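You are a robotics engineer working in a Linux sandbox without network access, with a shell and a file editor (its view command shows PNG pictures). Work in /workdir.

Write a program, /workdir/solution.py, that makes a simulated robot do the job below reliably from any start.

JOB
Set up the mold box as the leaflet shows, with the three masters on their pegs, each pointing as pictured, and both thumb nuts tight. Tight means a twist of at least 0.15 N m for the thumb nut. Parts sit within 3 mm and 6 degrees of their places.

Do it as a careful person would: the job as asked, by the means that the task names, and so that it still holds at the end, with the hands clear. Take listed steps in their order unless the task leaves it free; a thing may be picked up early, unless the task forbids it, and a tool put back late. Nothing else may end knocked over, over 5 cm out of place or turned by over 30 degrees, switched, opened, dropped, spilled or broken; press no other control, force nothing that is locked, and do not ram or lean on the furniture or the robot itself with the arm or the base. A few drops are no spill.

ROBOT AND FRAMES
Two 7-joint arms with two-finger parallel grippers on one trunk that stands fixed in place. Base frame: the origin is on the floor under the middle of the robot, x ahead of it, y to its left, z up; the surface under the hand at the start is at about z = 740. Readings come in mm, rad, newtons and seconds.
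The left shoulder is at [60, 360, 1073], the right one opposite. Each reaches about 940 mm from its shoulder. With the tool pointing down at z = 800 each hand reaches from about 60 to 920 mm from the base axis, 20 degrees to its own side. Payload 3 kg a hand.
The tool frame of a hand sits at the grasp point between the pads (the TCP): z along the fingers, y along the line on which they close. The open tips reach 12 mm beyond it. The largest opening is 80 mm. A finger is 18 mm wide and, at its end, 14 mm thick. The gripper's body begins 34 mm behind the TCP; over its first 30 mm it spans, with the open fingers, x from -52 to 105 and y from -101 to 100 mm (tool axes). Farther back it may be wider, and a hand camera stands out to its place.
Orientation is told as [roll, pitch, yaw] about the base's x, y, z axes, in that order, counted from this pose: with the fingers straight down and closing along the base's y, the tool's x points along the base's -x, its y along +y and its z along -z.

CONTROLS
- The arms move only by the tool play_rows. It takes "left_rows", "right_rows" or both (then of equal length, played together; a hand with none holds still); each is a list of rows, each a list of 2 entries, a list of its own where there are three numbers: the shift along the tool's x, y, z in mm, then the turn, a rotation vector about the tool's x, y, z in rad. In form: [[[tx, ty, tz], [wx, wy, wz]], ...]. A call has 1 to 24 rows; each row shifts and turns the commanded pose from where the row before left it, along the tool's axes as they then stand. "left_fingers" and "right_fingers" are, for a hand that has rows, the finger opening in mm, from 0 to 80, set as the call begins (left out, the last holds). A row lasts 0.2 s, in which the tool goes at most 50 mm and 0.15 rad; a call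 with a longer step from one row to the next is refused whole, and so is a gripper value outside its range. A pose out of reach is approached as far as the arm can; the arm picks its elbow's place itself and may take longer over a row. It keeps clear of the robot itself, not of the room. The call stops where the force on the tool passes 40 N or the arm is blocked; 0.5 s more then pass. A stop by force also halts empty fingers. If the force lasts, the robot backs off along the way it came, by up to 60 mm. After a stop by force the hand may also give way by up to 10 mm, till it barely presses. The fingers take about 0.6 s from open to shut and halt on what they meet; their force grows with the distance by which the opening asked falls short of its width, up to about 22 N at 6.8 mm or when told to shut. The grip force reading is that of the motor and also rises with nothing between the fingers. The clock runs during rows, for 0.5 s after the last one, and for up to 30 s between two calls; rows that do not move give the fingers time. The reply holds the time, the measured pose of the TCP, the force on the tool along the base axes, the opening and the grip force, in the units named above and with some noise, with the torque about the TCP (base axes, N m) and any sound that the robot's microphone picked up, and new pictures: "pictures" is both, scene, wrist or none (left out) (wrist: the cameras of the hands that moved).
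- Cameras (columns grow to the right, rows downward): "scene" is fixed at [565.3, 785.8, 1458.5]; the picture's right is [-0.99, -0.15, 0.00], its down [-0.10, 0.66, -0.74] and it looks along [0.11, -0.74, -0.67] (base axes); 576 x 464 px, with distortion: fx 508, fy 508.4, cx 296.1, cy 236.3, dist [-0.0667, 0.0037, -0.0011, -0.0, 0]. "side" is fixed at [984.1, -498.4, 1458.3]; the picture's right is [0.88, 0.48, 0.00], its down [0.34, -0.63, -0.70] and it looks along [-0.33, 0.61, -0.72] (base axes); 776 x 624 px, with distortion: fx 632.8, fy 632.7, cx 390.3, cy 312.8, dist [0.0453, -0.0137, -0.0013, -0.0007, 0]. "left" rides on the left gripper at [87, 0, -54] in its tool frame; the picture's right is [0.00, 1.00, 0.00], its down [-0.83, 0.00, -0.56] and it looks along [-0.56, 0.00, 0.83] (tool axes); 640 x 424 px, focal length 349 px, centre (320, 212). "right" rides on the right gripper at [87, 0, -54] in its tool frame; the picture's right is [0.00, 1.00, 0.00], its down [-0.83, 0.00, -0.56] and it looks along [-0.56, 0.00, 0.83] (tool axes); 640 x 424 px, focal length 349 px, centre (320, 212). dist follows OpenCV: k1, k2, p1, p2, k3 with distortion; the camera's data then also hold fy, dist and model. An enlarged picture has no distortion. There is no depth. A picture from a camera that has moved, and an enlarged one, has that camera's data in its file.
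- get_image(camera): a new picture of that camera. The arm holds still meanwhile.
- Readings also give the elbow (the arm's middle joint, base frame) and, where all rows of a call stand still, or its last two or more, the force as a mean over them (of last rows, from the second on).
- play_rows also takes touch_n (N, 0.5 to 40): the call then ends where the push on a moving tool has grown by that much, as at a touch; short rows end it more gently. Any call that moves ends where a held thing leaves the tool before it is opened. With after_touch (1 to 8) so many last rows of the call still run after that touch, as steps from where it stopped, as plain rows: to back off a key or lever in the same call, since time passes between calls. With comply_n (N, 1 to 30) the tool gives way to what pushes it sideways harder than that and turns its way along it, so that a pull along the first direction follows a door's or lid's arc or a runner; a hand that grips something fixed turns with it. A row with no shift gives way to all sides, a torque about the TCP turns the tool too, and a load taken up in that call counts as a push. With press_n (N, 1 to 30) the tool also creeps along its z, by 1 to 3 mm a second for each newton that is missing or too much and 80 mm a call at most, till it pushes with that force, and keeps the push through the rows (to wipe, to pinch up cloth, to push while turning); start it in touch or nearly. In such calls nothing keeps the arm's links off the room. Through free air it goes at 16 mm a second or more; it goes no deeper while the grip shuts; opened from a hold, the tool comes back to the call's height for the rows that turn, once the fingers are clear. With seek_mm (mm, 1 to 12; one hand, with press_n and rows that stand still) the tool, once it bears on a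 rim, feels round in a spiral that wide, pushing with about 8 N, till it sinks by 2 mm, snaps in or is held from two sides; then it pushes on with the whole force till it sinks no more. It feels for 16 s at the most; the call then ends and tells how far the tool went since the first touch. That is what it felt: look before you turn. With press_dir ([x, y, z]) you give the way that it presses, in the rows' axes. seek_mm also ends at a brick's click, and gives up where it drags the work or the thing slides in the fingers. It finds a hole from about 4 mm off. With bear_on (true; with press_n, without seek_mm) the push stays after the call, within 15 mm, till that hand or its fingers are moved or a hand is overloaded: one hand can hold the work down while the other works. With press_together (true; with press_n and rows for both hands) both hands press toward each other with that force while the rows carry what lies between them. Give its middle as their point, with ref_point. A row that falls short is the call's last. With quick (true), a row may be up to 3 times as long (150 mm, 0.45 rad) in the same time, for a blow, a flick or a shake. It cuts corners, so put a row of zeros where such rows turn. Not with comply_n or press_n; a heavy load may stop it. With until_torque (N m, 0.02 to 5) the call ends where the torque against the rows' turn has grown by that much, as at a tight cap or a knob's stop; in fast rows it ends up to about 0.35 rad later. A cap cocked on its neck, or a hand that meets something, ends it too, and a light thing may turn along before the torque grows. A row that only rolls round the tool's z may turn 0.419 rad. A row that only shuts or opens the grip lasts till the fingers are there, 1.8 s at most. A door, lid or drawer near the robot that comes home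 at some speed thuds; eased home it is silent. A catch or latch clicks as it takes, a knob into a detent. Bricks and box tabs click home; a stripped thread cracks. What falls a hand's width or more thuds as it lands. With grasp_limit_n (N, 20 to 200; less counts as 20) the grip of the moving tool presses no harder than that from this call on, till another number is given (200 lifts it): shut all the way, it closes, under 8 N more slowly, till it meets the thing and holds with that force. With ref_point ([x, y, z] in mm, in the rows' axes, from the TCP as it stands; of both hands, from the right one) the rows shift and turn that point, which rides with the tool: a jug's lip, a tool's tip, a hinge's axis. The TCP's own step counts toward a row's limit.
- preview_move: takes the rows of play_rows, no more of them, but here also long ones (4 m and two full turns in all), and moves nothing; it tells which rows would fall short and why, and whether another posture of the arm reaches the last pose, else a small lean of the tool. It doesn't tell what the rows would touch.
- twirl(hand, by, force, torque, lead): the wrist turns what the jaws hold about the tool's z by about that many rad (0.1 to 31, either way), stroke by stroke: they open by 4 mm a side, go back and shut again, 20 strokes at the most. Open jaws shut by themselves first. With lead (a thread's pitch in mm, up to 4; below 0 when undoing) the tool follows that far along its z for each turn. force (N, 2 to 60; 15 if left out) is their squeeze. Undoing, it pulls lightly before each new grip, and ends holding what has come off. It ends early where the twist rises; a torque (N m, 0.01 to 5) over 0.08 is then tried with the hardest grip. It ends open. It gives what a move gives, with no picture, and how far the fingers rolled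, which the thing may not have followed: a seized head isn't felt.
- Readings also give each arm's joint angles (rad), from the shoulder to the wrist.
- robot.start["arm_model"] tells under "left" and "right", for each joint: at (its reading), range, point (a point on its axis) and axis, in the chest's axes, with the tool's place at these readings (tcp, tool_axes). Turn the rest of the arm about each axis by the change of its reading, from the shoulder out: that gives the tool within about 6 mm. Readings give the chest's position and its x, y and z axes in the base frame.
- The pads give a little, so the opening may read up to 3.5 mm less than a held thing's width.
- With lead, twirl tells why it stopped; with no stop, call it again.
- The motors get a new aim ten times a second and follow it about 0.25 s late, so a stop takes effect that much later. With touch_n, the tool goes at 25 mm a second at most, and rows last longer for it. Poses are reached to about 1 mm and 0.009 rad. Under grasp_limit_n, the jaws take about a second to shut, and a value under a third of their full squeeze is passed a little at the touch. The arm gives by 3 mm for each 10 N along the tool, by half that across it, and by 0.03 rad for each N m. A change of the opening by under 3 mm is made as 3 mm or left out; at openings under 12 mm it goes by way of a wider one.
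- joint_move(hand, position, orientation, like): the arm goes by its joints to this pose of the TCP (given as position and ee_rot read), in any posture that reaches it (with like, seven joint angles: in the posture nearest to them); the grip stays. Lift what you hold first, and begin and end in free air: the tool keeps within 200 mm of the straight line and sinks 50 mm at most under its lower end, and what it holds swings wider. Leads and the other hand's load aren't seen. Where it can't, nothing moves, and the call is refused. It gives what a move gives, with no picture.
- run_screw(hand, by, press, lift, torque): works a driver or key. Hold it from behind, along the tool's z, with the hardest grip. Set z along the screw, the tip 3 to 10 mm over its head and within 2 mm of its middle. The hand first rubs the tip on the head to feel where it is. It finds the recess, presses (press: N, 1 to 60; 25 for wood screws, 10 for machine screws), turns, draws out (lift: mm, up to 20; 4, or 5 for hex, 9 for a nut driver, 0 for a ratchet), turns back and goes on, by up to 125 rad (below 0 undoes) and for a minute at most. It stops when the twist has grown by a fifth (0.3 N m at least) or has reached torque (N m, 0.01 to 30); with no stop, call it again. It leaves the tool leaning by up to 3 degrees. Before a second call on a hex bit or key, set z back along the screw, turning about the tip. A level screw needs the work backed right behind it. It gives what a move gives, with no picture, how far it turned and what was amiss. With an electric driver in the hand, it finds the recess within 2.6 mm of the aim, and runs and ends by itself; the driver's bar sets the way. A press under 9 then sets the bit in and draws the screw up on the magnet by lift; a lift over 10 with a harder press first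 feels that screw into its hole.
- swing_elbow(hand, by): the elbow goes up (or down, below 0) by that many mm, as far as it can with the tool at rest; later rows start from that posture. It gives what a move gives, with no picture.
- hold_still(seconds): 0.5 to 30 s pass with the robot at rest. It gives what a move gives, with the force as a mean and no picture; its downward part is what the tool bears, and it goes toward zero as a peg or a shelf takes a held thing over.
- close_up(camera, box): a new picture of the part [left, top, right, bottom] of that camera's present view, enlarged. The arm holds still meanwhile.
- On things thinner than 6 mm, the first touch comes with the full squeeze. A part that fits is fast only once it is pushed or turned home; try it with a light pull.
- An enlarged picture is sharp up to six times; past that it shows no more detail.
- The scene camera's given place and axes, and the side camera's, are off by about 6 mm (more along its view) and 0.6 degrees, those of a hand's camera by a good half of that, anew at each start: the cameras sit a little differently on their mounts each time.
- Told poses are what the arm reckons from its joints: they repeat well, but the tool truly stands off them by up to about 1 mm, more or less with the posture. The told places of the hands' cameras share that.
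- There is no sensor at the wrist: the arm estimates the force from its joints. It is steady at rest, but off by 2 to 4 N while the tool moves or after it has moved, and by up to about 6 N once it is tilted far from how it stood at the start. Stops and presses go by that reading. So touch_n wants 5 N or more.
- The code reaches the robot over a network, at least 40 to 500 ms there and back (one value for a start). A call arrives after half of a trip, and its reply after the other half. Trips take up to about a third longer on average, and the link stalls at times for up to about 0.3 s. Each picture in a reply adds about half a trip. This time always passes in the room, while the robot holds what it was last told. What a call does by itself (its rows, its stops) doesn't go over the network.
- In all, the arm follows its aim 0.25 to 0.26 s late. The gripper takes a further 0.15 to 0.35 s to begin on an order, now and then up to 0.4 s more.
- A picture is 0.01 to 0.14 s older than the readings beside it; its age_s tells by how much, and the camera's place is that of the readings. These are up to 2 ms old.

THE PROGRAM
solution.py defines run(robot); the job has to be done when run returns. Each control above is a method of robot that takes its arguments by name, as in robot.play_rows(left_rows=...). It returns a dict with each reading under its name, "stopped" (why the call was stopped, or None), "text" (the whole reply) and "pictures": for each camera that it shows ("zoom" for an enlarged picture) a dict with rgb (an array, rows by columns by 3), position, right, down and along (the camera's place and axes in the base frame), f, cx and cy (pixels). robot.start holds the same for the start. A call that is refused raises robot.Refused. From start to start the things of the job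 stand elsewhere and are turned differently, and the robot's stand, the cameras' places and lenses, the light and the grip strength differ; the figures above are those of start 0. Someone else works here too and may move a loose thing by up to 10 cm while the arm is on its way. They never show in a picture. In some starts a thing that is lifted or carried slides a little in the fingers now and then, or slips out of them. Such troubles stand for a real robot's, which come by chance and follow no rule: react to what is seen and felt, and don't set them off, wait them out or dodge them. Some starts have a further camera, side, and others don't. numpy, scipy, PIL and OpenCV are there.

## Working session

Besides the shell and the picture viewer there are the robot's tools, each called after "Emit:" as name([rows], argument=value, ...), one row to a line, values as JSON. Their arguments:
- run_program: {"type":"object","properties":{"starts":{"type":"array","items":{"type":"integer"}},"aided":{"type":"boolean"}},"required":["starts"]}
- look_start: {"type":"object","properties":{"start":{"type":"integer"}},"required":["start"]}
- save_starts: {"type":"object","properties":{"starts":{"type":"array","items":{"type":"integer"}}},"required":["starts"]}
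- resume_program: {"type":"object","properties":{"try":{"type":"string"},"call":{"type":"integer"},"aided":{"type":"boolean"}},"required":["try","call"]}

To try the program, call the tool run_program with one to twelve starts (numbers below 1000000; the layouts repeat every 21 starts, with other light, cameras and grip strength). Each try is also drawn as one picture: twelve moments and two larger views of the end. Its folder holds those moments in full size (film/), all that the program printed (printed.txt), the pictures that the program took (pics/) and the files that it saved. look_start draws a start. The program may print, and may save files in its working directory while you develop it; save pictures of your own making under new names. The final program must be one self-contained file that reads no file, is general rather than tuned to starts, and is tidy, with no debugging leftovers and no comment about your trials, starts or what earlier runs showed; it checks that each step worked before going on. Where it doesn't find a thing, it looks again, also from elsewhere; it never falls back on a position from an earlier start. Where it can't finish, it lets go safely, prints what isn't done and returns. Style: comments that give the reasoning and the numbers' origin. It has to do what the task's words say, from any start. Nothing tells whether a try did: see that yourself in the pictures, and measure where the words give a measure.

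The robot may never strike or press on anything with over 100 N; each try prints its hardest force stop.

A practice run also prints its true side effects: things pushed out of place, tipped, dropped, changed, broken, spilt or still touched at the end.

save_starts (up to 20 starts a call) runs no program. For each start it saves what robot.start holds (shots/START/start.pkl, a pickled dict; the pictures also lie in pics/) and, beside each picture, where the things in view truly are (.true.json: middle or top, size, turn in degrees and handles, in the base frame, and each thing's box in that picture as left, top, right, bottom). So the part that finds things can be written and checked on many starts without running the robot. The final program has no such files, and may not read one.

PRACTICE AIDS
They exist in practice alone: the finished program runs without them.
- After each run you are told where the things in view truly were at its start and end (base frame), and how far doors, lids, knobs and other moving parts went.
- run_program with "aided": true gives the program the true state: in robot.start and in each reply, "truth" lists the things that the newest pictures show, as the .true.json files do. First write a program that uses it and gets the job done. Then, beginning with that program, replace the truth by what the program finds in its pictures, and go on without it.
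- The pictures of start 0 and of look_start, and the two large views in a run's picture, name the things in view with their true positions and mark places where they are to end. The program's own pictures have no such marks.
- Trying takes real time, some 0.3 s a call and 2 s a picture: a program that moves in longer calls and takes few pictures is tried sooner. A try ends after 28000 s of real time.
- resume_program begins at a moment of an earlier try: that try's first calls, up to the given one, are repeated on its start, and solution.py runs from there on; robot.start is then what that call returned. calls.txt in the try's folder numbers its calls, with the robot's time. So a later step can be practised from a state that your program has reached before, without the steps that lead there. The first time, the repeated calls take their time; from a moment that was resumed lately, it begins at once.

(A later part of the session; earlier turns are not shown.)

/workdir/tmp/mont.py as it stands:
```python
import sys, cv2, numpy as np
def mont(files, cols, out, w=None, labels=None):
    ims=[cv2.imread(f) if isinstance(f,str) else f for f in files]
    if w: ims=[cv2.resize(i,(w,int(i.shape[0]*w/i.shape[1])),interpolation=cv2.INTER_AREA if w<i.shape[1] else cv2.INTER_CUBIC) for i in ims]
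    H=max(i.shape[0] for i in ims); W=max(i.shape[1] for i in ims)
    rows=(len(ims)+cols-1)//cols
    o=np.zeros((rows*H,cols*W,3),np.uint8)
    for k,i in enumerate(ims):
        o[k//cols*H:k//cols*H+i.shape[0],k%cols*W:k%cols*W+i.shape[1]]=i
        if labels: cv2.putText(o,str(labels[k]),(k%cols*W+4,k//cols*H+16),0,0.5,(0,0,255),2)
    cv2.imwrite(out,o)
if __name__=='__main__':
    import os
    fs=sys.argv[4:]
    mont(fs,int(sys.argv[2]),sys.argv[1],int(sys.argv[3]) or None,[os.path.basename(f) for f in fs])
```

View /workdir/tmp/m1.png

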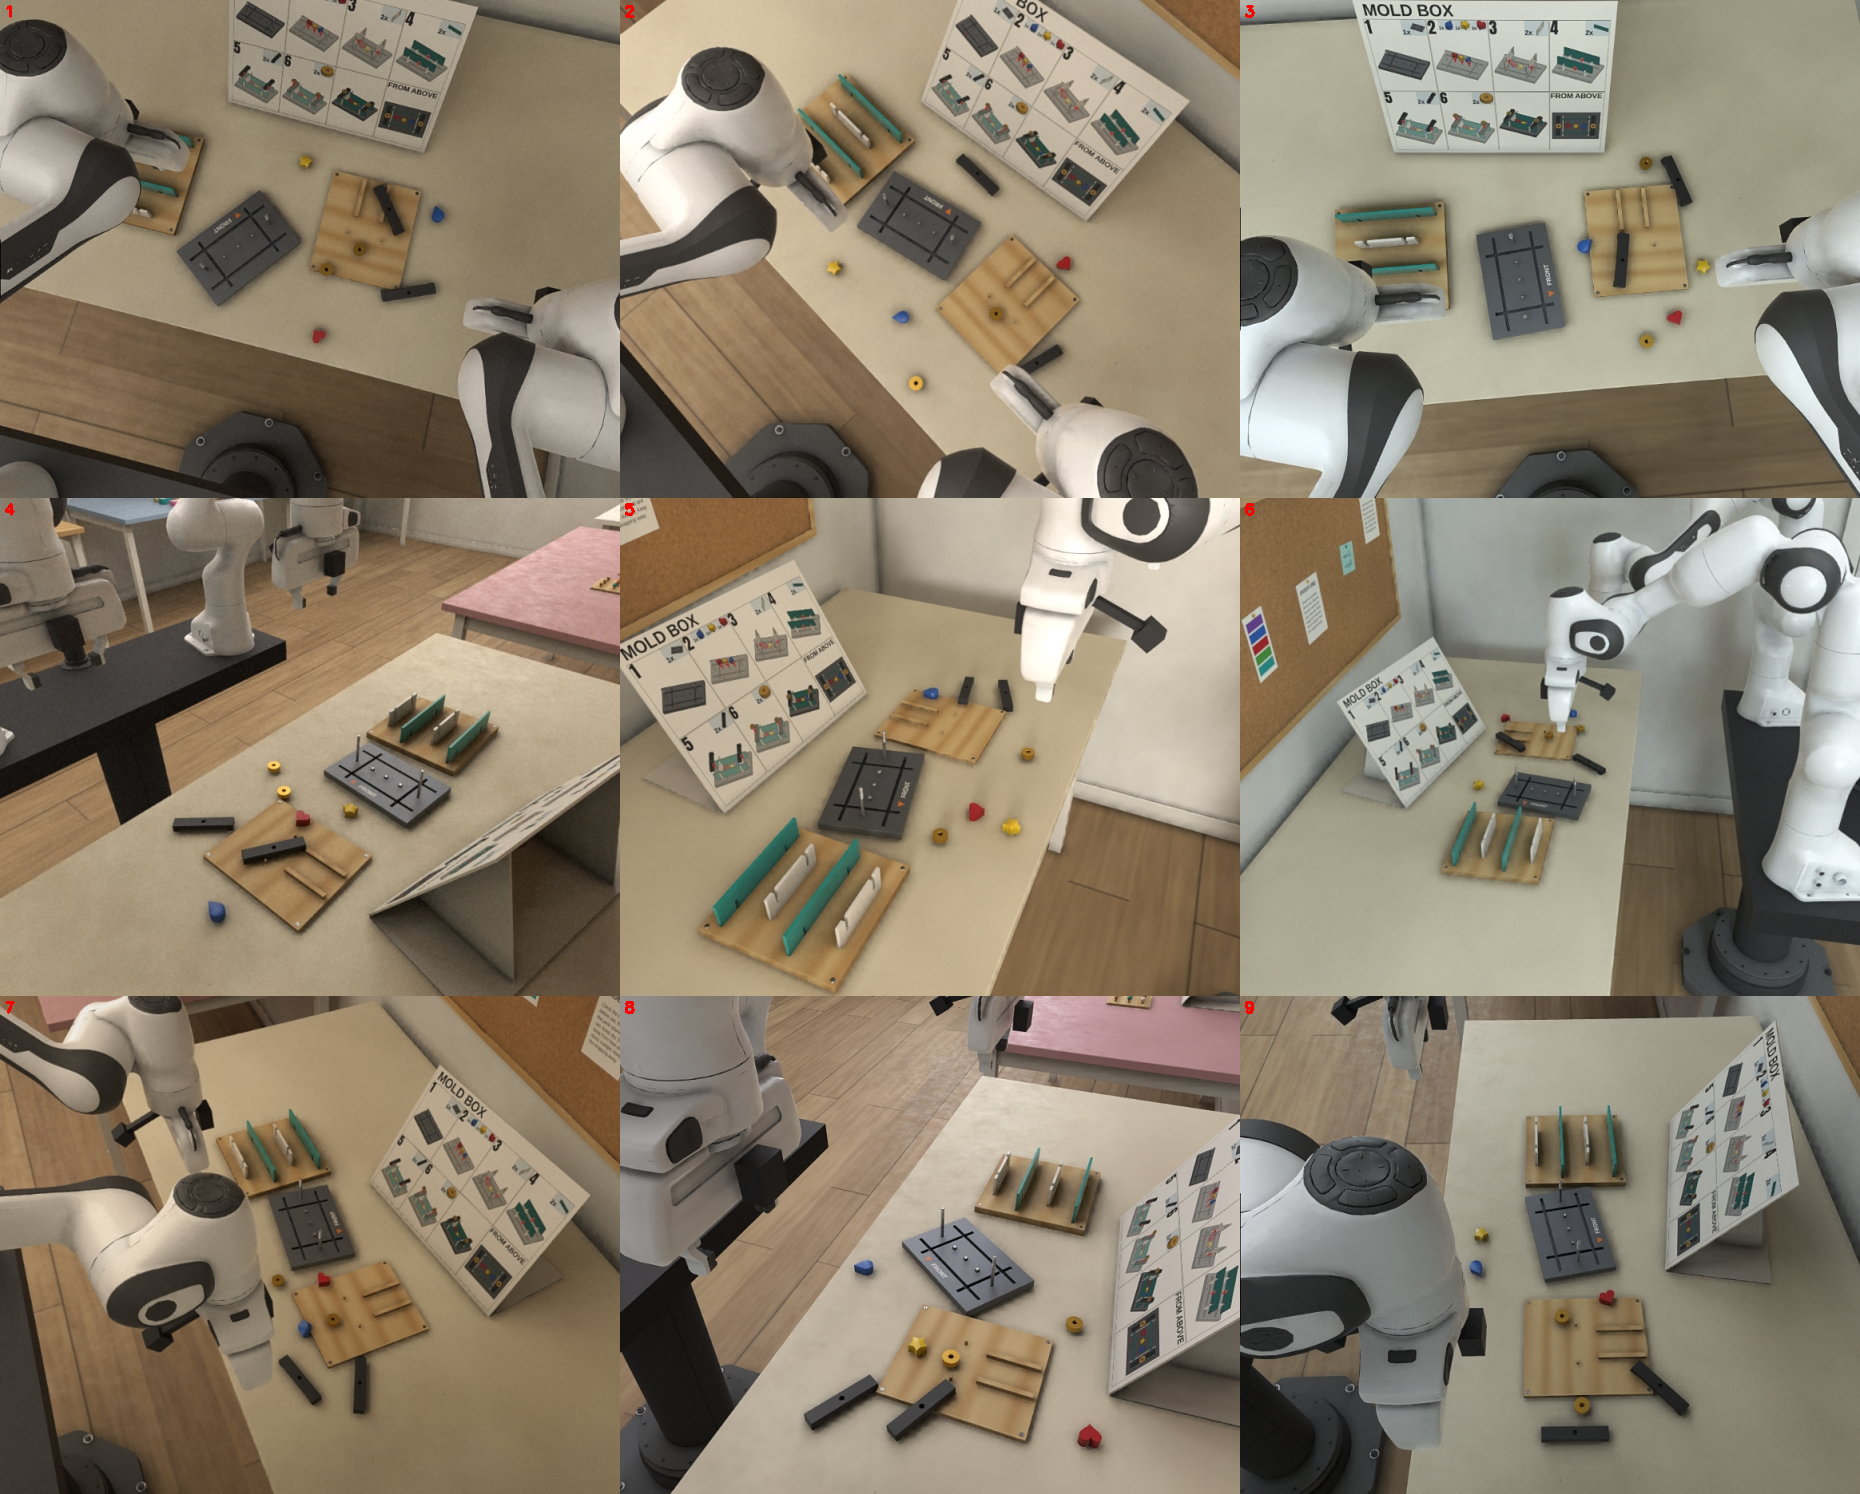

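View /workdir/tmp/m2.png

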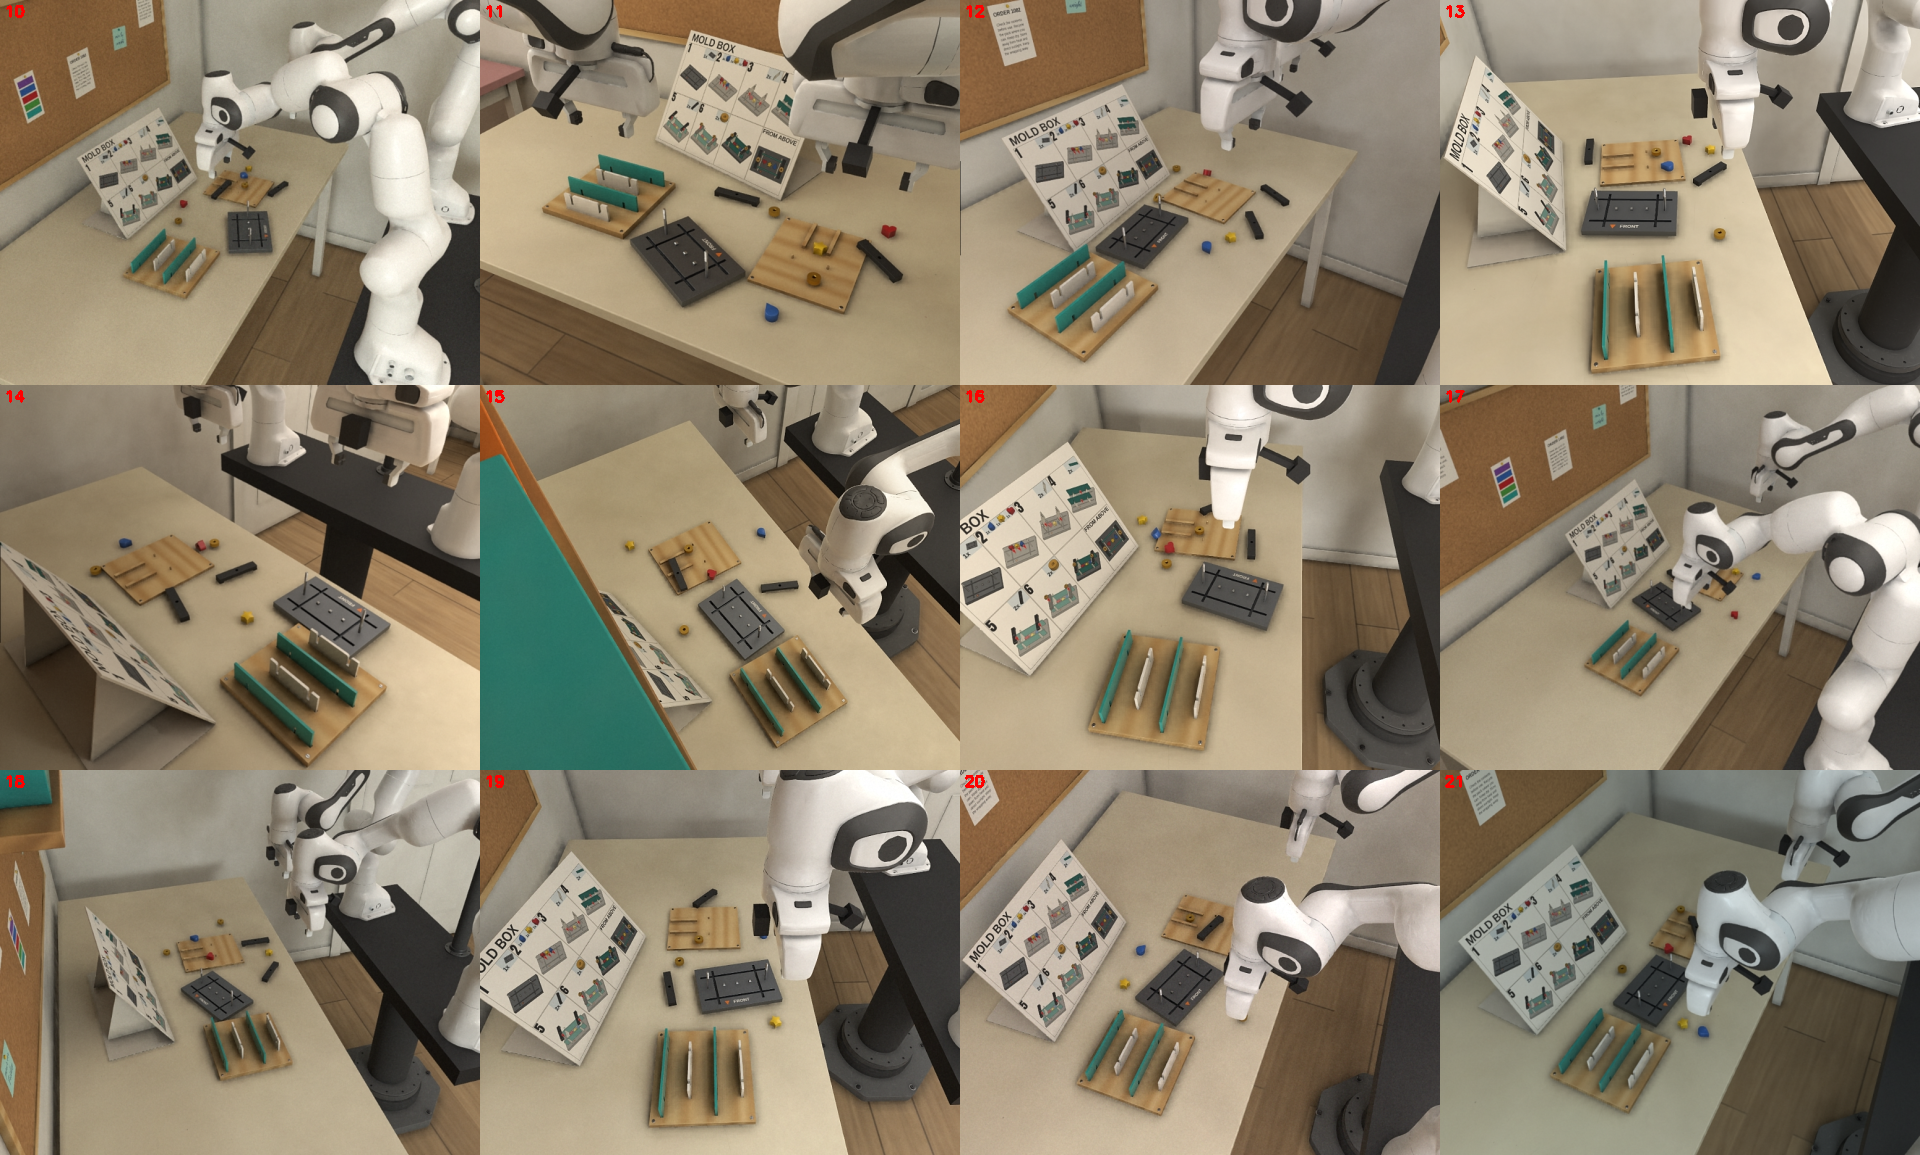

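```bash
cd /workdir; cat > tmp/lib0.py <<'E'
import numpy as np, cv2, pickle, json
from scipy.spatial.transform import Rotation as Rot
R0=np.diag([-1.,1.,-1.])
def rot(rpy): return Rot.from_euler('xyz',rpy).as_matrix()@R0
CAM_P=np.array([87.,0,-54]); CAM_A=np.array([-0.5623,0,0.8269])
class Arm:
    def __init__(s,robot,hand):
        s.r=robot; s.h=hand; s.sync(robot.start)
    def sync(s,rep):
        s.p=np.array(rep[s.h+'_position'],float); s.R=rot(rep[s.h+'_ee_rot']); s.rep=rep
    def go(s,p,R,step=45,**kw):
        p=np.array(p,float)
        rv=Rot.from_matrix(s.R.T@R).as_rotvec()
        n=max(1,int(np.ceil(max(np.linalg.norm(p-s.p)/step,np.linalg.norm(rv)/0.14))))
        rows=[];Rk=s.R.copy()
        for k in range(n):
            rows.append([(Rk.T@(p-s.p)/n).tolist(),(rv/n).tolist()]); Rk=Rk@Rot.from_rotvec(rv/n).as_matrix()
        while rows:
            rep=s.r.play_rows(**{s.h+'_rows':rows[:24]},**kw); rows=rows[24:]
        s.sync(rep)
        print(s.h,'go',p.round(1),'->',s.p,rep[s.h+'_ee_rot'],rep['stopped'])
        return rep
    def look(s,target,dist,R):
        c=np.array(target,float)-R@CAM_A*dist
        return s.go(c-R@CAM_P,R)
E
cat tmp/lib0.py > solution.py; cat >> solution.py <<'E'
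def run(robot):
    T=robot.start['truth']
    print(T)
    L=Arm(robot,'left'); Rr=Arm(robot,'right')
    rep=robot.get_image(camera='scene'); print(rep.keys()); print(rep['text'])
    Rr.go([450,-350,1076],rot([0,0,0]))
    L.look([986,31,873],330,rot([0,-0.25,0]))
    robot.get_image(camera='left')
    for b in ([100,40,320,186],[320,40,540,186],[100,170,320,316],[320,170,540,316]):
        rep=robot.close_up(camera='left',box=b)
    print({k:(v if k!='rgb' else v.shape) for k,v in rep['pictures']['zoom'].items()}); print(rep['text'])
    things={}
    for t in T: things.setdefault(t['name'],[]).append(t)
    c=things['mold base'][0]['centre']
    L.go([650,100,1050],rot([0,0,0]))
    L.look([c[0],c[1],755],260,rot([0,0.597,0]))
    robot.get_image(camera='left')
    robot.close_up(camera='left',box=[160,106,480,318])
    L.look([c[0],c[1],755],220,rot([0,0,0]))
    robot.get_image(camera='left')
    robot.close_up(camera='left',box=[160,106,480,318])
    c=things['short wall'][0]['centre']
    L.go([600,200,950],rot([0,0,0]))
    L.look([c[0]+27,c[1],770],220,rot([0,0,0]))
    robot.get_image(camera='left')
    robot.close_up(camera='left',box=[160,106,480,318])
    L.go([570,300,1076],rot([0,0,0]))
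    Rr.go([600,-150,1000],rot([0,0,0]))
    Rr.look([750,-130,750],260,rot([0,0,0]))
    robot.get_image(camera='right')
    robot.close_up(camera='right',box=[160,106,480,318])
E
```

```text
(no output)
```

Emit:
run_program(starts=[0], aided=true)

```text
start 0: the program ran to its end; ended at 33 s after 24 calls; force stops 0; side effects: none; picture: runs/003_start0/film.png
truly, at the start (base frame, mm): mold base middle [761.0, 103.0, 779.0], turned -96.0 degrees; heart master middle [795.0, -42.0, 756.0], turned -73.0 degrees; star master middle [646.0, 175.0, 748.0], turned 4.0 degrees; drop master middle [587.0, 175.0, 748.0], turned 78.0 degrees; short wall middle [674.0, 340.0, 769.0], turned -90.0 degrees; long wall middle [728.0, 340.0, 769.0], turned -90.0 degrees; clamp bar middle [760.0, -148.0, 758.0], turned -51.0 degrees; short wall middle [782.0, 340.0, 769.0], turned -90.0 degrees; long wall middle [836.0, 340.0, 769.0], turned -90.0 degrees; clamp bar middle [643.0, -103.0, 751.0], turned -137.0 degrees; thumb nut middle [838.0, -208.0, 755.0], turned -38.0 degrees; thumb nut middle [879.0, 81.0, 747.0], turned 65.0 degrees
truly, at the end (base frame, mm): mold base middle [761.0, 103.0, 779.0], turned -96.0 degrees; heart master middle [795.0, -42.0, 756.0], turned -73.0 degrees; star master middle [646.0, 175.0, 748.0], turned 4.0 degrees; drop master middle [587.0, 175.0, 748.0], turned 78.0 degrees; short wall middle [674.0, 340.0, 769.0], turned -90.0 degrees; long wall middle [728.0, 340.0, 769.0], turned -90.0 degrees; clamp bar middle [760.0, -148.0, 758.0], turned -51.0 degrees; short wall middle [782.0, 340.0, 769.0], turned -90.0 degrees; long wall middle [836.0, 340.0, 769.0], turned -90.0 degrees; clamp bar middle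 [643.0, -103.0, 751.0], turned -137.0 degrees; thumb nut middle [838.0, -208.0, 755.0], turned -38.0 degrees; thumb nut middle [879.0, 81.0, 747.0], turned 65.0 degrees
size': [28.0, 27.0, 16.0], 'yaw': 4.0, 'tilt': 0, 'foot_top_z': [740.0, 756.0]}, {'name': 'drop master', 'centre': [587.0, 175.0, 748.0], 'size': [23.0, 32.0, 16.0], 'yaw': 78.0, 'tilt': 0, 'foot_top_z': [740.0, 756.0]}, {'name': 'short wall', 'centre': [674.0, 340.0, 769.0], 'size': [110.0, 5.0, 48.0], 'yaw': -90.0, 'tilt': 0, 'foot_top_z': [745.0, 793.0]}, {'name': 'long wall', 'centre': [728.0, 340.0, 769.0], 'size': [180.0, 5.0, 48.0], 'yaw': -90.0, 'tilt': 0, 'foot_top_z': [745.0, 793.0]}, {'name': 'clamp bar', 'centre': [760.0, -148.0, 758.0], 'size': [104.0, 20.0, 14.0], 'yaw': -51.0, 'tilt': 18, 'foot_top_z': [748.0, 767.0]}, {'name': 'short wall', 'centre': [782.0, 340.0, 769.0], 'size': [110.0, 5.0, 48.0], 'yaw': -90.0, 'tilt': 0, 'foot_top_z': [745.0, 793.0]}, {'name': 'long wall', 'centre': [836.0, 340.0, 769.0], 'size': [180.0, 5.0, 48.0], 'yaw': -90.0, 'tilt': 0, 'foot_top_z': [745.0, 793.0]}, {'name': 'clamp bar', 'centre': [643.0, -103.0, 751.0], 'size': [104.0, 20.0, 14.0], 'yaw': -137.0, 'tilt': 5, 'foot_top_z': [740.0, 763.0]}, {'name': 'thumb nut', 'centre': [838.0, -208.0, 755.0], 'size': [25.0, 25.0, 14.0], 'yaw': -38.0, 'tilt': 0, 'foot_top_z': [748.0, 762.0]}, {'name': 'thumb nut', 'centre': [879.0, 81.0, 747.0], 'size': [25.0, 25.0, 14.0], 'yaw': 65.0, 'tilt': 0, 'foot_top_z': [740.0, 754.0]}]
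dict_keys(['stopped', 'text', 'taken', 'truth', 'pictures'])
taken
right go [ 450. -350. 1076.] -> [ 449.7 -348.7 1076.2] [0.0, 0.0, 0.0] None
left go [ 836.4   31.  1060.7] -> [ 825.1   38.5 1060.6] [0.0, -0.241, 0.0] None
{'position': array([ 729. ,   38.9, 1091.9]), 'right': array([0.0022, 1.    , 0.0016]), 'down': array([ 0.6684, -0.0027,  0.7438]), 'along': array([ 7.438e-01, -6.000e-04, -6.684e-01]), 'f': 1013.9, 'cx': 0.5, 'cy': 122.0, 'age_s': 0.039, 'rgb': (424, 640, 3)}
2.90 times; it has an f, cx and cy of its own
left go [ 650.  100. 1050.] -> [ 649.9  100.1 1050.4] [0.002, 0.002, 0.0] None
left go [802.5 103.  921.4] -> [738.2 101.6 975. ] [-0.004, 0.348, -0.001] None
left go [724.3 103.  882.9] -> [724.5 103.6 884. ] [0.004, 0.002, 0.0] None
left go [600. 200. 950.] -> [599.8 200.  947.9] [-0.002, -0.002, -0.002] None
left go [664.3 340.  897.9] -> [663.8 339.5 899.2] [-0.002, -0.002, -0.002] None
left go [ 570.  300. 1076.] -> [ 570.8  300.6 1076. ] [0.005, 0.0, 0.0] None
right go [ 600. -150. 1000.] -> [ 600.7 -152.3  999.8] [0.0, 0.0, 0.0] None
right go [ 690.8 -130.   911. ] -> [ 690.2 -130.1  911.7] [-0.002, 0.0, 0.0] None
```

```bash
cd /workdir/runs/003_start0; ls . pics film; cat calls.txt | cut -c1-200; cd pics; python3 /workdir/tmp/mont.py /workdir/tmp/m1.png 3 0 $(ls *.png | grep -v 000_ | sed -n 2,7p)
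```

```text
.:
calls.txt
film
film.png
pics
printed.txt
solution.py

film:
00_0s.png
01_0s.png
02_0s.png
03_6s.png
04_12s.png
05_12s.png
06_17s.png
07_17s.png
08_23s.png
09_30s.png
10_30s.png
11_33s.png

pics:
000_left.json
000_left.png
000_right.json
000_right.png
000_scene.json
000_scene.png
000_side.json
000_side.png
001_scene.json
001_scene.png
005_left.json
005_left.png
006_zoom.json
006_zoom.png
007_zoom.json
007_zoom.png
008_zoom.json
008_zoom.png
009_zoom.json
009_zoom.png
013_left.json
013_left.png
014_zoom.json
014_zoom.png
017_left.json
017_left.png
018_zoom.json
018_zoom.png
022_left.json
022_left.png
023_zoom.json
023_zoom.png
028_right.json
028_right.png
029_zoom.json
029_zoom.png
1 0.3 s get_image
2 3.1 s play_rows
3 6.1 s play_rows
4 6.5 s get_image
5 7.0 s close_up
6 7.6 s close_up
7 8.2 s close_up
8 8.8 s close_up
9 12.0 s play_rows
10 14.0 s play_rows
11 14.4 s get_image
12 15.0 s close_up
13 17.1 s play_rows
14 17.5 s get_image
15 18.1 s close_up
16 20.7 s play_rows
17 23.2 s play_rows
18 23.6 s get_image
19 24.1 s close_up
20 27.0 s play_rows
21 29.9 s play_rows
22 31.5 s play_rows
23 31.9 s get_image
24 32.5 s close_up
```

View /workdir/tmp/m1.png

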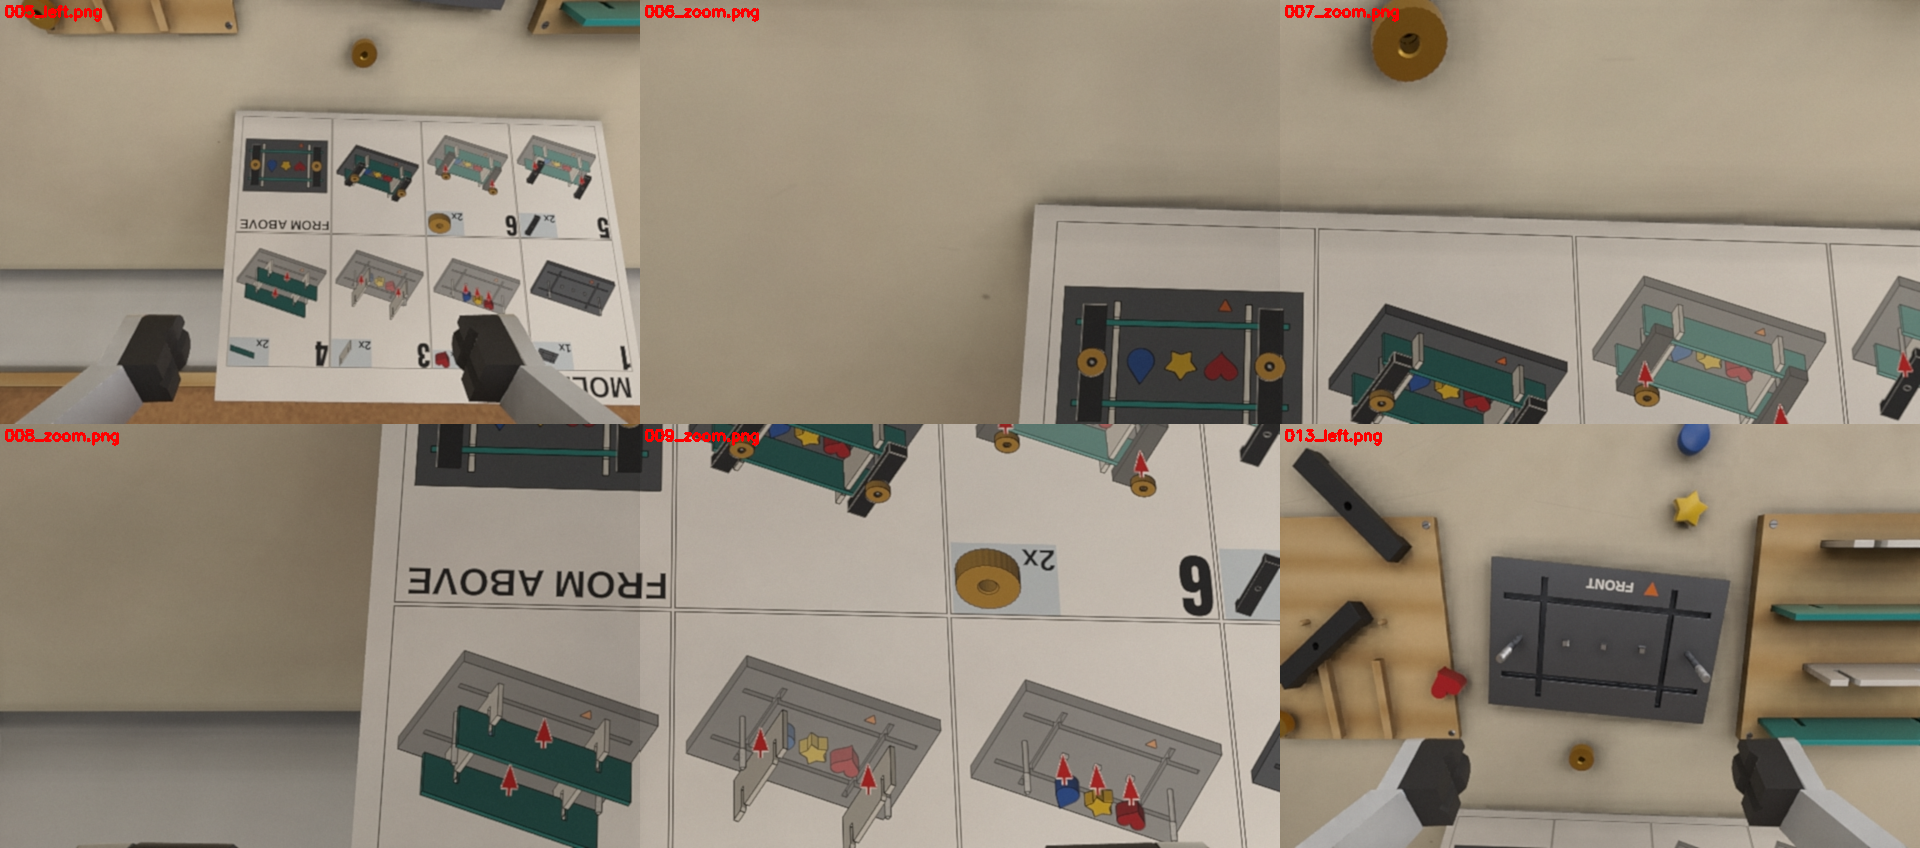

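```bash
cd /workdir/runs/003_start0/pics; python3 /workdir/tmp/mont.py /workdir/tmp/m1.png 2 960 014_zoom.png 018_zoom.png 023_zoom.png 029_zoom.png; cd /workdir; cat shots/10/pics/000_side.true.json | tr '{' '\n' | grep leaf; grep -h -o '{"name": "leafl[^}]*}' shots/{0..20}/pics/*.true.json | cut -c1-150 | sort | uniq | head -30
```

```text
"name": "leaflet", "centre": [986.0, 31.0, 873.0], "size": [420.0, 193.0, 265.0], "yaw": -93.0, "tilt": 0, "foot_top_z": [740.0, 1005.0], "box": [124, 174, 319, 389]}]}
{"name": "leaflet", "centre": [986.0, 31.0, 873.0], "size": [420.0, 193.0, 265.0], "yaw": -93.0, "tilt": 0, "foot_top_z": [740.0, 1005.0], "box": [1, 
{"name": "leaflet", "centre": [986.0, 31.0, 873.0], "size": [420.0, 193.0, 265.0], "yaw": -93.0, "tilt": 0, "foot_top_z": [740.0, 1005.0], "box": [124
{"name": "leaflet", "centre": [986.0, 31.0, 873.0], "size": [420.0, 193.0, 265.0], "yaw": -93.0, "tilt": 0, "foot_top_z": [740.0, 1005.0], "box": [369
{"name": "leaflet", "centre": [986.0, 31.0, 873.0], "size": [420.0, 193.0, 265.0], "yaw": -93.0, "tilt": 0, "foot_top_z": [740.0, 1005.0], "box": [78,
```

View /workdir/tmp/m1.png

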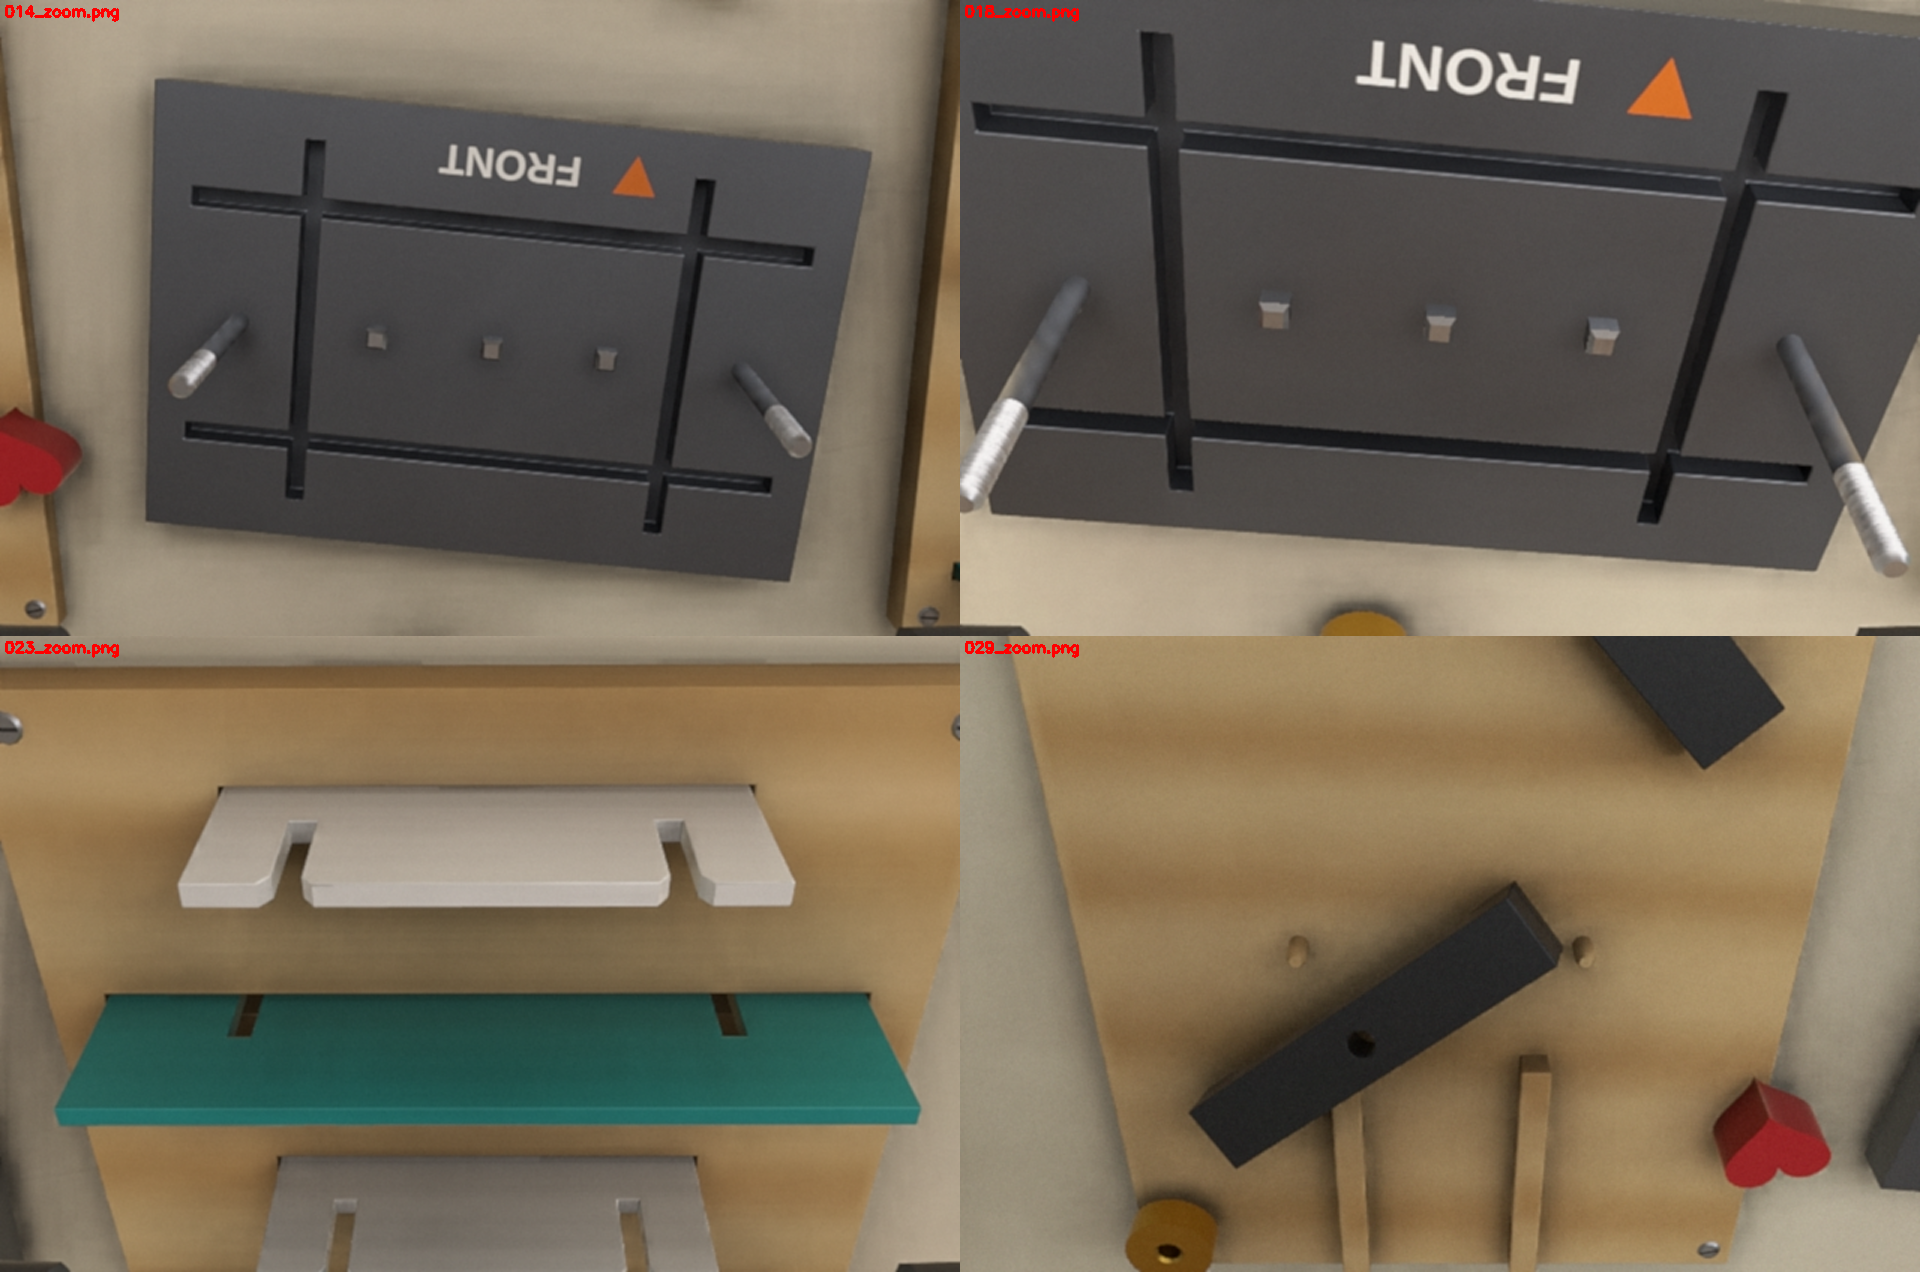

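```bash
cd /workdir; cat tmp/lib0.py > solution.py; cat >> solution.py <<'E'
def run(robot):
    T=robot.start['truth']
    things={}
    for t in T: things.setdefault(t['name'],[]).append(t)
    L=Arm(robot,'left'); Rr=Arm(robot,'right')
    def show(tag,rep,h='left'): print(tag,rep['clock'],rep[h+'_position'],rep[h+'_ee_rot'],rep[h+'_force'],rep[h+'_gripper_width'],rep[h+'_grip_force'],rep['stopped'])
    Z=[[0,0,0],[0,0,0]]
    rep=robot.play_rows(left_rows=[[[0,0,40],[0,0,0]]]*3); show('down120',rep); print(rep['text'])
    for i in range(2): show('zero',robot.play_rows(left_rows=[Z]))
    for i in range(5): show('x+.3',robot.play_rows(left_rows=[[[0.3,0,0],[0,0,0]]]))
    for i in range(5): show('x-.3',robot.play_rows(left_rows=[[[-0.3,0,0],[0,0,0]]]))
    for i in range(4): show('y+.3',robot.play_rows(left_rows=[[[0,.3,0],[0,0,0]]]))
    for i in range(4): show('y-.3',robot.play_rows(left_rows=[[[0,-.3,0],[0,0,0]]]))
    for i in range(4): show('rz',robot.play_rows(left_rows=[[[0,0,0],[0,0,0.003]]]))
    rep=robot.hold_still(seconds=1); show('hold',rep); L.sync(rep)
    for name in ['star master','drop master']:
        t=things[name][0]; c=np.array(t['centre'])
        yaw=np.radians(t['yaw'] if 'star' in name else t['yaw']-90)
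        R=rot([0,0,yaw])
        L.go([c[0],c[1],850],R,left_fingers=50)
        robot.get_image(camera='left')
        L.go([c[0],c[1],755],R,step=20)
        robot.get_image(camera='left')
        show('grip',robot.play_rows(left_rows=[Z]*5,left_fingers=0,pictures='wrist'))
        L.go([c[0],c[1],850],R,pictures='wrist')
        L.go([560,60,1000],rot([0,0,-np.pi/2]))
        L.go([560,20,1000],rot([0,-np.pi/2,-np.pi/2]))
        Rr.go([560,-200,1071],rot([0,0,np.pi/2]))
        Rr.look([560,12,1000],220,rot([0,-0.8,np.pi/2]))
        rep=robot.get_image(camera='right')
        robot.close_up(camera='right',box=[266,177,373,247])
        robot.get_image(camera='side')
        Rr.go([500,-200,1071],rot([0,0,np.pi/2]))
        L.go([560,60,1000],rot([0,0,-np.pi/2]))
        L.go([c[0],c[1],850],R)
        L.go([c[0],c[1],755.5],R,step=20)
        show('open',robot.play_rows(left_rows=[Z]*3,left_fingers=50))
        L.go([c[0],c[1],880],R)
    b=things['mold base'][0]; a=np.radians(b['yaw']); c=np.array(b['centre'][:2])-78*np.array([np.cos(a),np.sin(a)])
    R=rot([0,0,0])
    L.go([c[0],c[1],880],R); L.go([c[0],c[1],800],R,step=20)
    show('grip',robot.play_rows(left_rows=[Z]*5,left_fingers=0,pictures='wrist'))
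    for k in range(1,5):
        show('drag',L.go([c[0]-15*k,c[1]+5*k,800],R,step=4))
    show('open',robot.play_rows(left_rows=[Z]*3,left_fingers=50))
    L.go([c[0]-60,c[1]+20,950],R,pictures='both')
E
```

```text
(no output)
```

Emit:
run_program(starts=[0], aided=true)

```text
start 0: the program ran to its end; ended at 122 s after 73 calls; force stops 0; side effects: none; picture: runs/004_start0/film.png
truly, at the start (base frame, mm): mold base middle [761.0, 103.0, 779.0], turned -96.0 degrees; heart master middle [795.0, -42.0, 756.0], turned -73.0 degrees; star master middle [646.0, 175.0, 748.0], turned 4.0 degrees; drop master middle [587.0, 175.0, 748.0], turned 78.0 degrees; short wall middle [674.0, 340.0, 769.0], turned -90.0 degrees; long wall middle [728.0, 340.0, 769.0], turned -90.0 degrees; clamp bar middle [760.0, -148.0, 758.0], turned -51.0 degrees; short wall middle [782.0, 340.0, 769.0], turned -90.0 degrees; long wall middle [836.0, 340.0, 769.0], turned -90.0 degrees; clamp bar middle [643.0, -103.0, 751.0], turned -137.0 degrees; thumb nut middle [838.0, -208.0, 755.0], turned -38.0 degrees; thumb nut middle [879.0, 81.0, 747.0], turned 65.0 degrees
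truly, at the end (base frame, mm): mold base middle [720.0, 125.0, 779.0], turned -82.0 degrees; heart master middle [795.0, -42.0, 756.0], turned -73.0 degrees; star master middle [631.0, 172.0, 748.0], turned 17.0 degrees; drop master middle [591.0, 175.0, 748.0], turned 78.0 degrees; short wall middle [674.0, 340.0, 769.0], turned -90.0 degrees; long wall middle [728.0, 340.0, 769.0], turned -90.0 degrees; clamp bar middle [760.0, -148.0, 758.0], turned -51.0 degrees; short wall middle [782.0, 340.0, 769.0], turned -90.0 degrees; long wall middle [836.0, 340.0, 769.0], turned -90.0 degrees; clamp bar middle [643.0, -103.0, 751.0], turned -137.0 degrees; thumb nut middle [838.0, -208.0, 755.0], turned -38.0 degrees; thumb nut middle [879.0, 81.0, 747.0], turned 65.0 degrees; leaflet middle [1048.0, 148.0, 873.0], turned -92.0 degrees
ne
left go [646. 175. 850.] -> [646.  174.7 850.1] [0.002, 0.002, 0.066] None
left go [646.  175.  755.5] -> [645.9 174.3 755.7] [0.003, -0.003, 0.073] None
open 65.2 [645.7, 174.6, 755.6] [0.005, -0.003, 0.073] [0.4, -0.8, 2.0] 50.2 0.1 None
left go [646. 175. 880.] -> [645.8 176.3 879.1] [-0.004, 0.0, 0.073] None
left go [587. 175. 850.] -> [587.2 174.9 851.6] [0.002, 0.003, -0.214] None
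left go [587. 175. 755.] -> [587.6 175.3 754.7] [0.004, 0.003, -0.214] None
grip 73.5 [587.4, 175.4, 754.8] [0.004, 0.003, -0.208] [1.3, -1.0, 2.1] 22.4 22.0 None
left go [587. 175. 850.] -> [586.4 175.1 850.4] [-0.005, 0.002, -0.208] None
left go [ 560.   60. 1000.] -> [559.2  59.8 999.9] [0.005, 0.002, -1.569] None
left go [ 560.   20. 1000.] -> [561.5  20.4 999.9] [-3.067, -1.571, 1.496] None
right go [ 560. -200. 1071.] -> [ 558.8 -200.3 1071. ] [0.005, -0.002, 1.574] None
right go [ 560.  -105.3 1062.8] -> [ 561.2 -105.6 1061.5] [-0.009, -0.799, 1.574] None
right go [ 500. -200. 1071.] -> [ 500.1 -200.  1071.4] [-0.003, 0.0, 1.572] None
left go [ 560.   60. 1000.] -> [559.9  59.3 999.8] [-0.002, -0.004, -1.569] None
left go [587. 175. 850.] -> [587.4 175.7 850.5] [-0.002, 0.0, -0.21] None
left go [587.  175.  755.5] -> [587.6 175.7 755.7] [-0.002, 0.0, -0.213] None
open 100.8 [587.5, 175.8, 755.6] [-0.002, 0.0, -0.213] [-0.4, -0.2, 1.2] 50.4 0.2 None
left go [587. 175. 880.] -> [586.3 173.7 879. ] [0.005, -0.002, -0.206] None
left go [769.2 180.6 880. ] -> [769.6 180.8 880.8] [0.003, 0.009, 0.002] None
left go [769.2 180.6 800. ] -> [769.6 180.6 798.9] [-0.003, -0.011, 0.0] None
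grip 108.9 [769.1, 179.2, 799.3] [-0.002, -0.012, 0.0] [0.0, -3.4, 1.6] 5.6 22.3 None
left go [754.2 185.6 800. ] -> [753.5 185.8 798.8] [0.0, 0.003, 0.002] None
drag 110.9 [753.5, 185.8, 798.8] [0.0, 0.003, 0.002] [2.5, -0.2, -0.4] 5.6 22.3 None
left go [739.2 190.6 800. ] -> [739.2 189.6 799.2] [0.002, 0.003, -0.007] None
drag 112.7 [739.2, 189.6, 799.2] [0.002, 0.003, -0.007] [1.0, -3.2, -2.2] 5.6 21.4 None
left go [724.2 195.6 800. ] -> [724.3 196.5 800. ] [0.003, 0.003, 0.002] None
drag 114.5 [724.3, 196.5, 800.0] [0.003, 0.003, 0.002] [0.1, -2.7, -3.9] 5.6 21.7 None
left go [709.2 200.6 800. ] -> [709.1 198.5 800.2] [0.003, -0.005, 0.0] None
drag 116.2 [709.1, 198.5, 800.2] [0.003, -0.005, 0.0] [2.3, -3.9, -4.8] 5.5 22.1 None
open 119.4 [709.7, 199.0, 799.7] [0.0, -0.005, 0.0] [-0.1, -0.8, 1.4] 49.9 0.1 None
left go [709.2 200.6 950. ] -> [709.5 203.1 952.1] [-0.003, -0.002, 0.0] None
```

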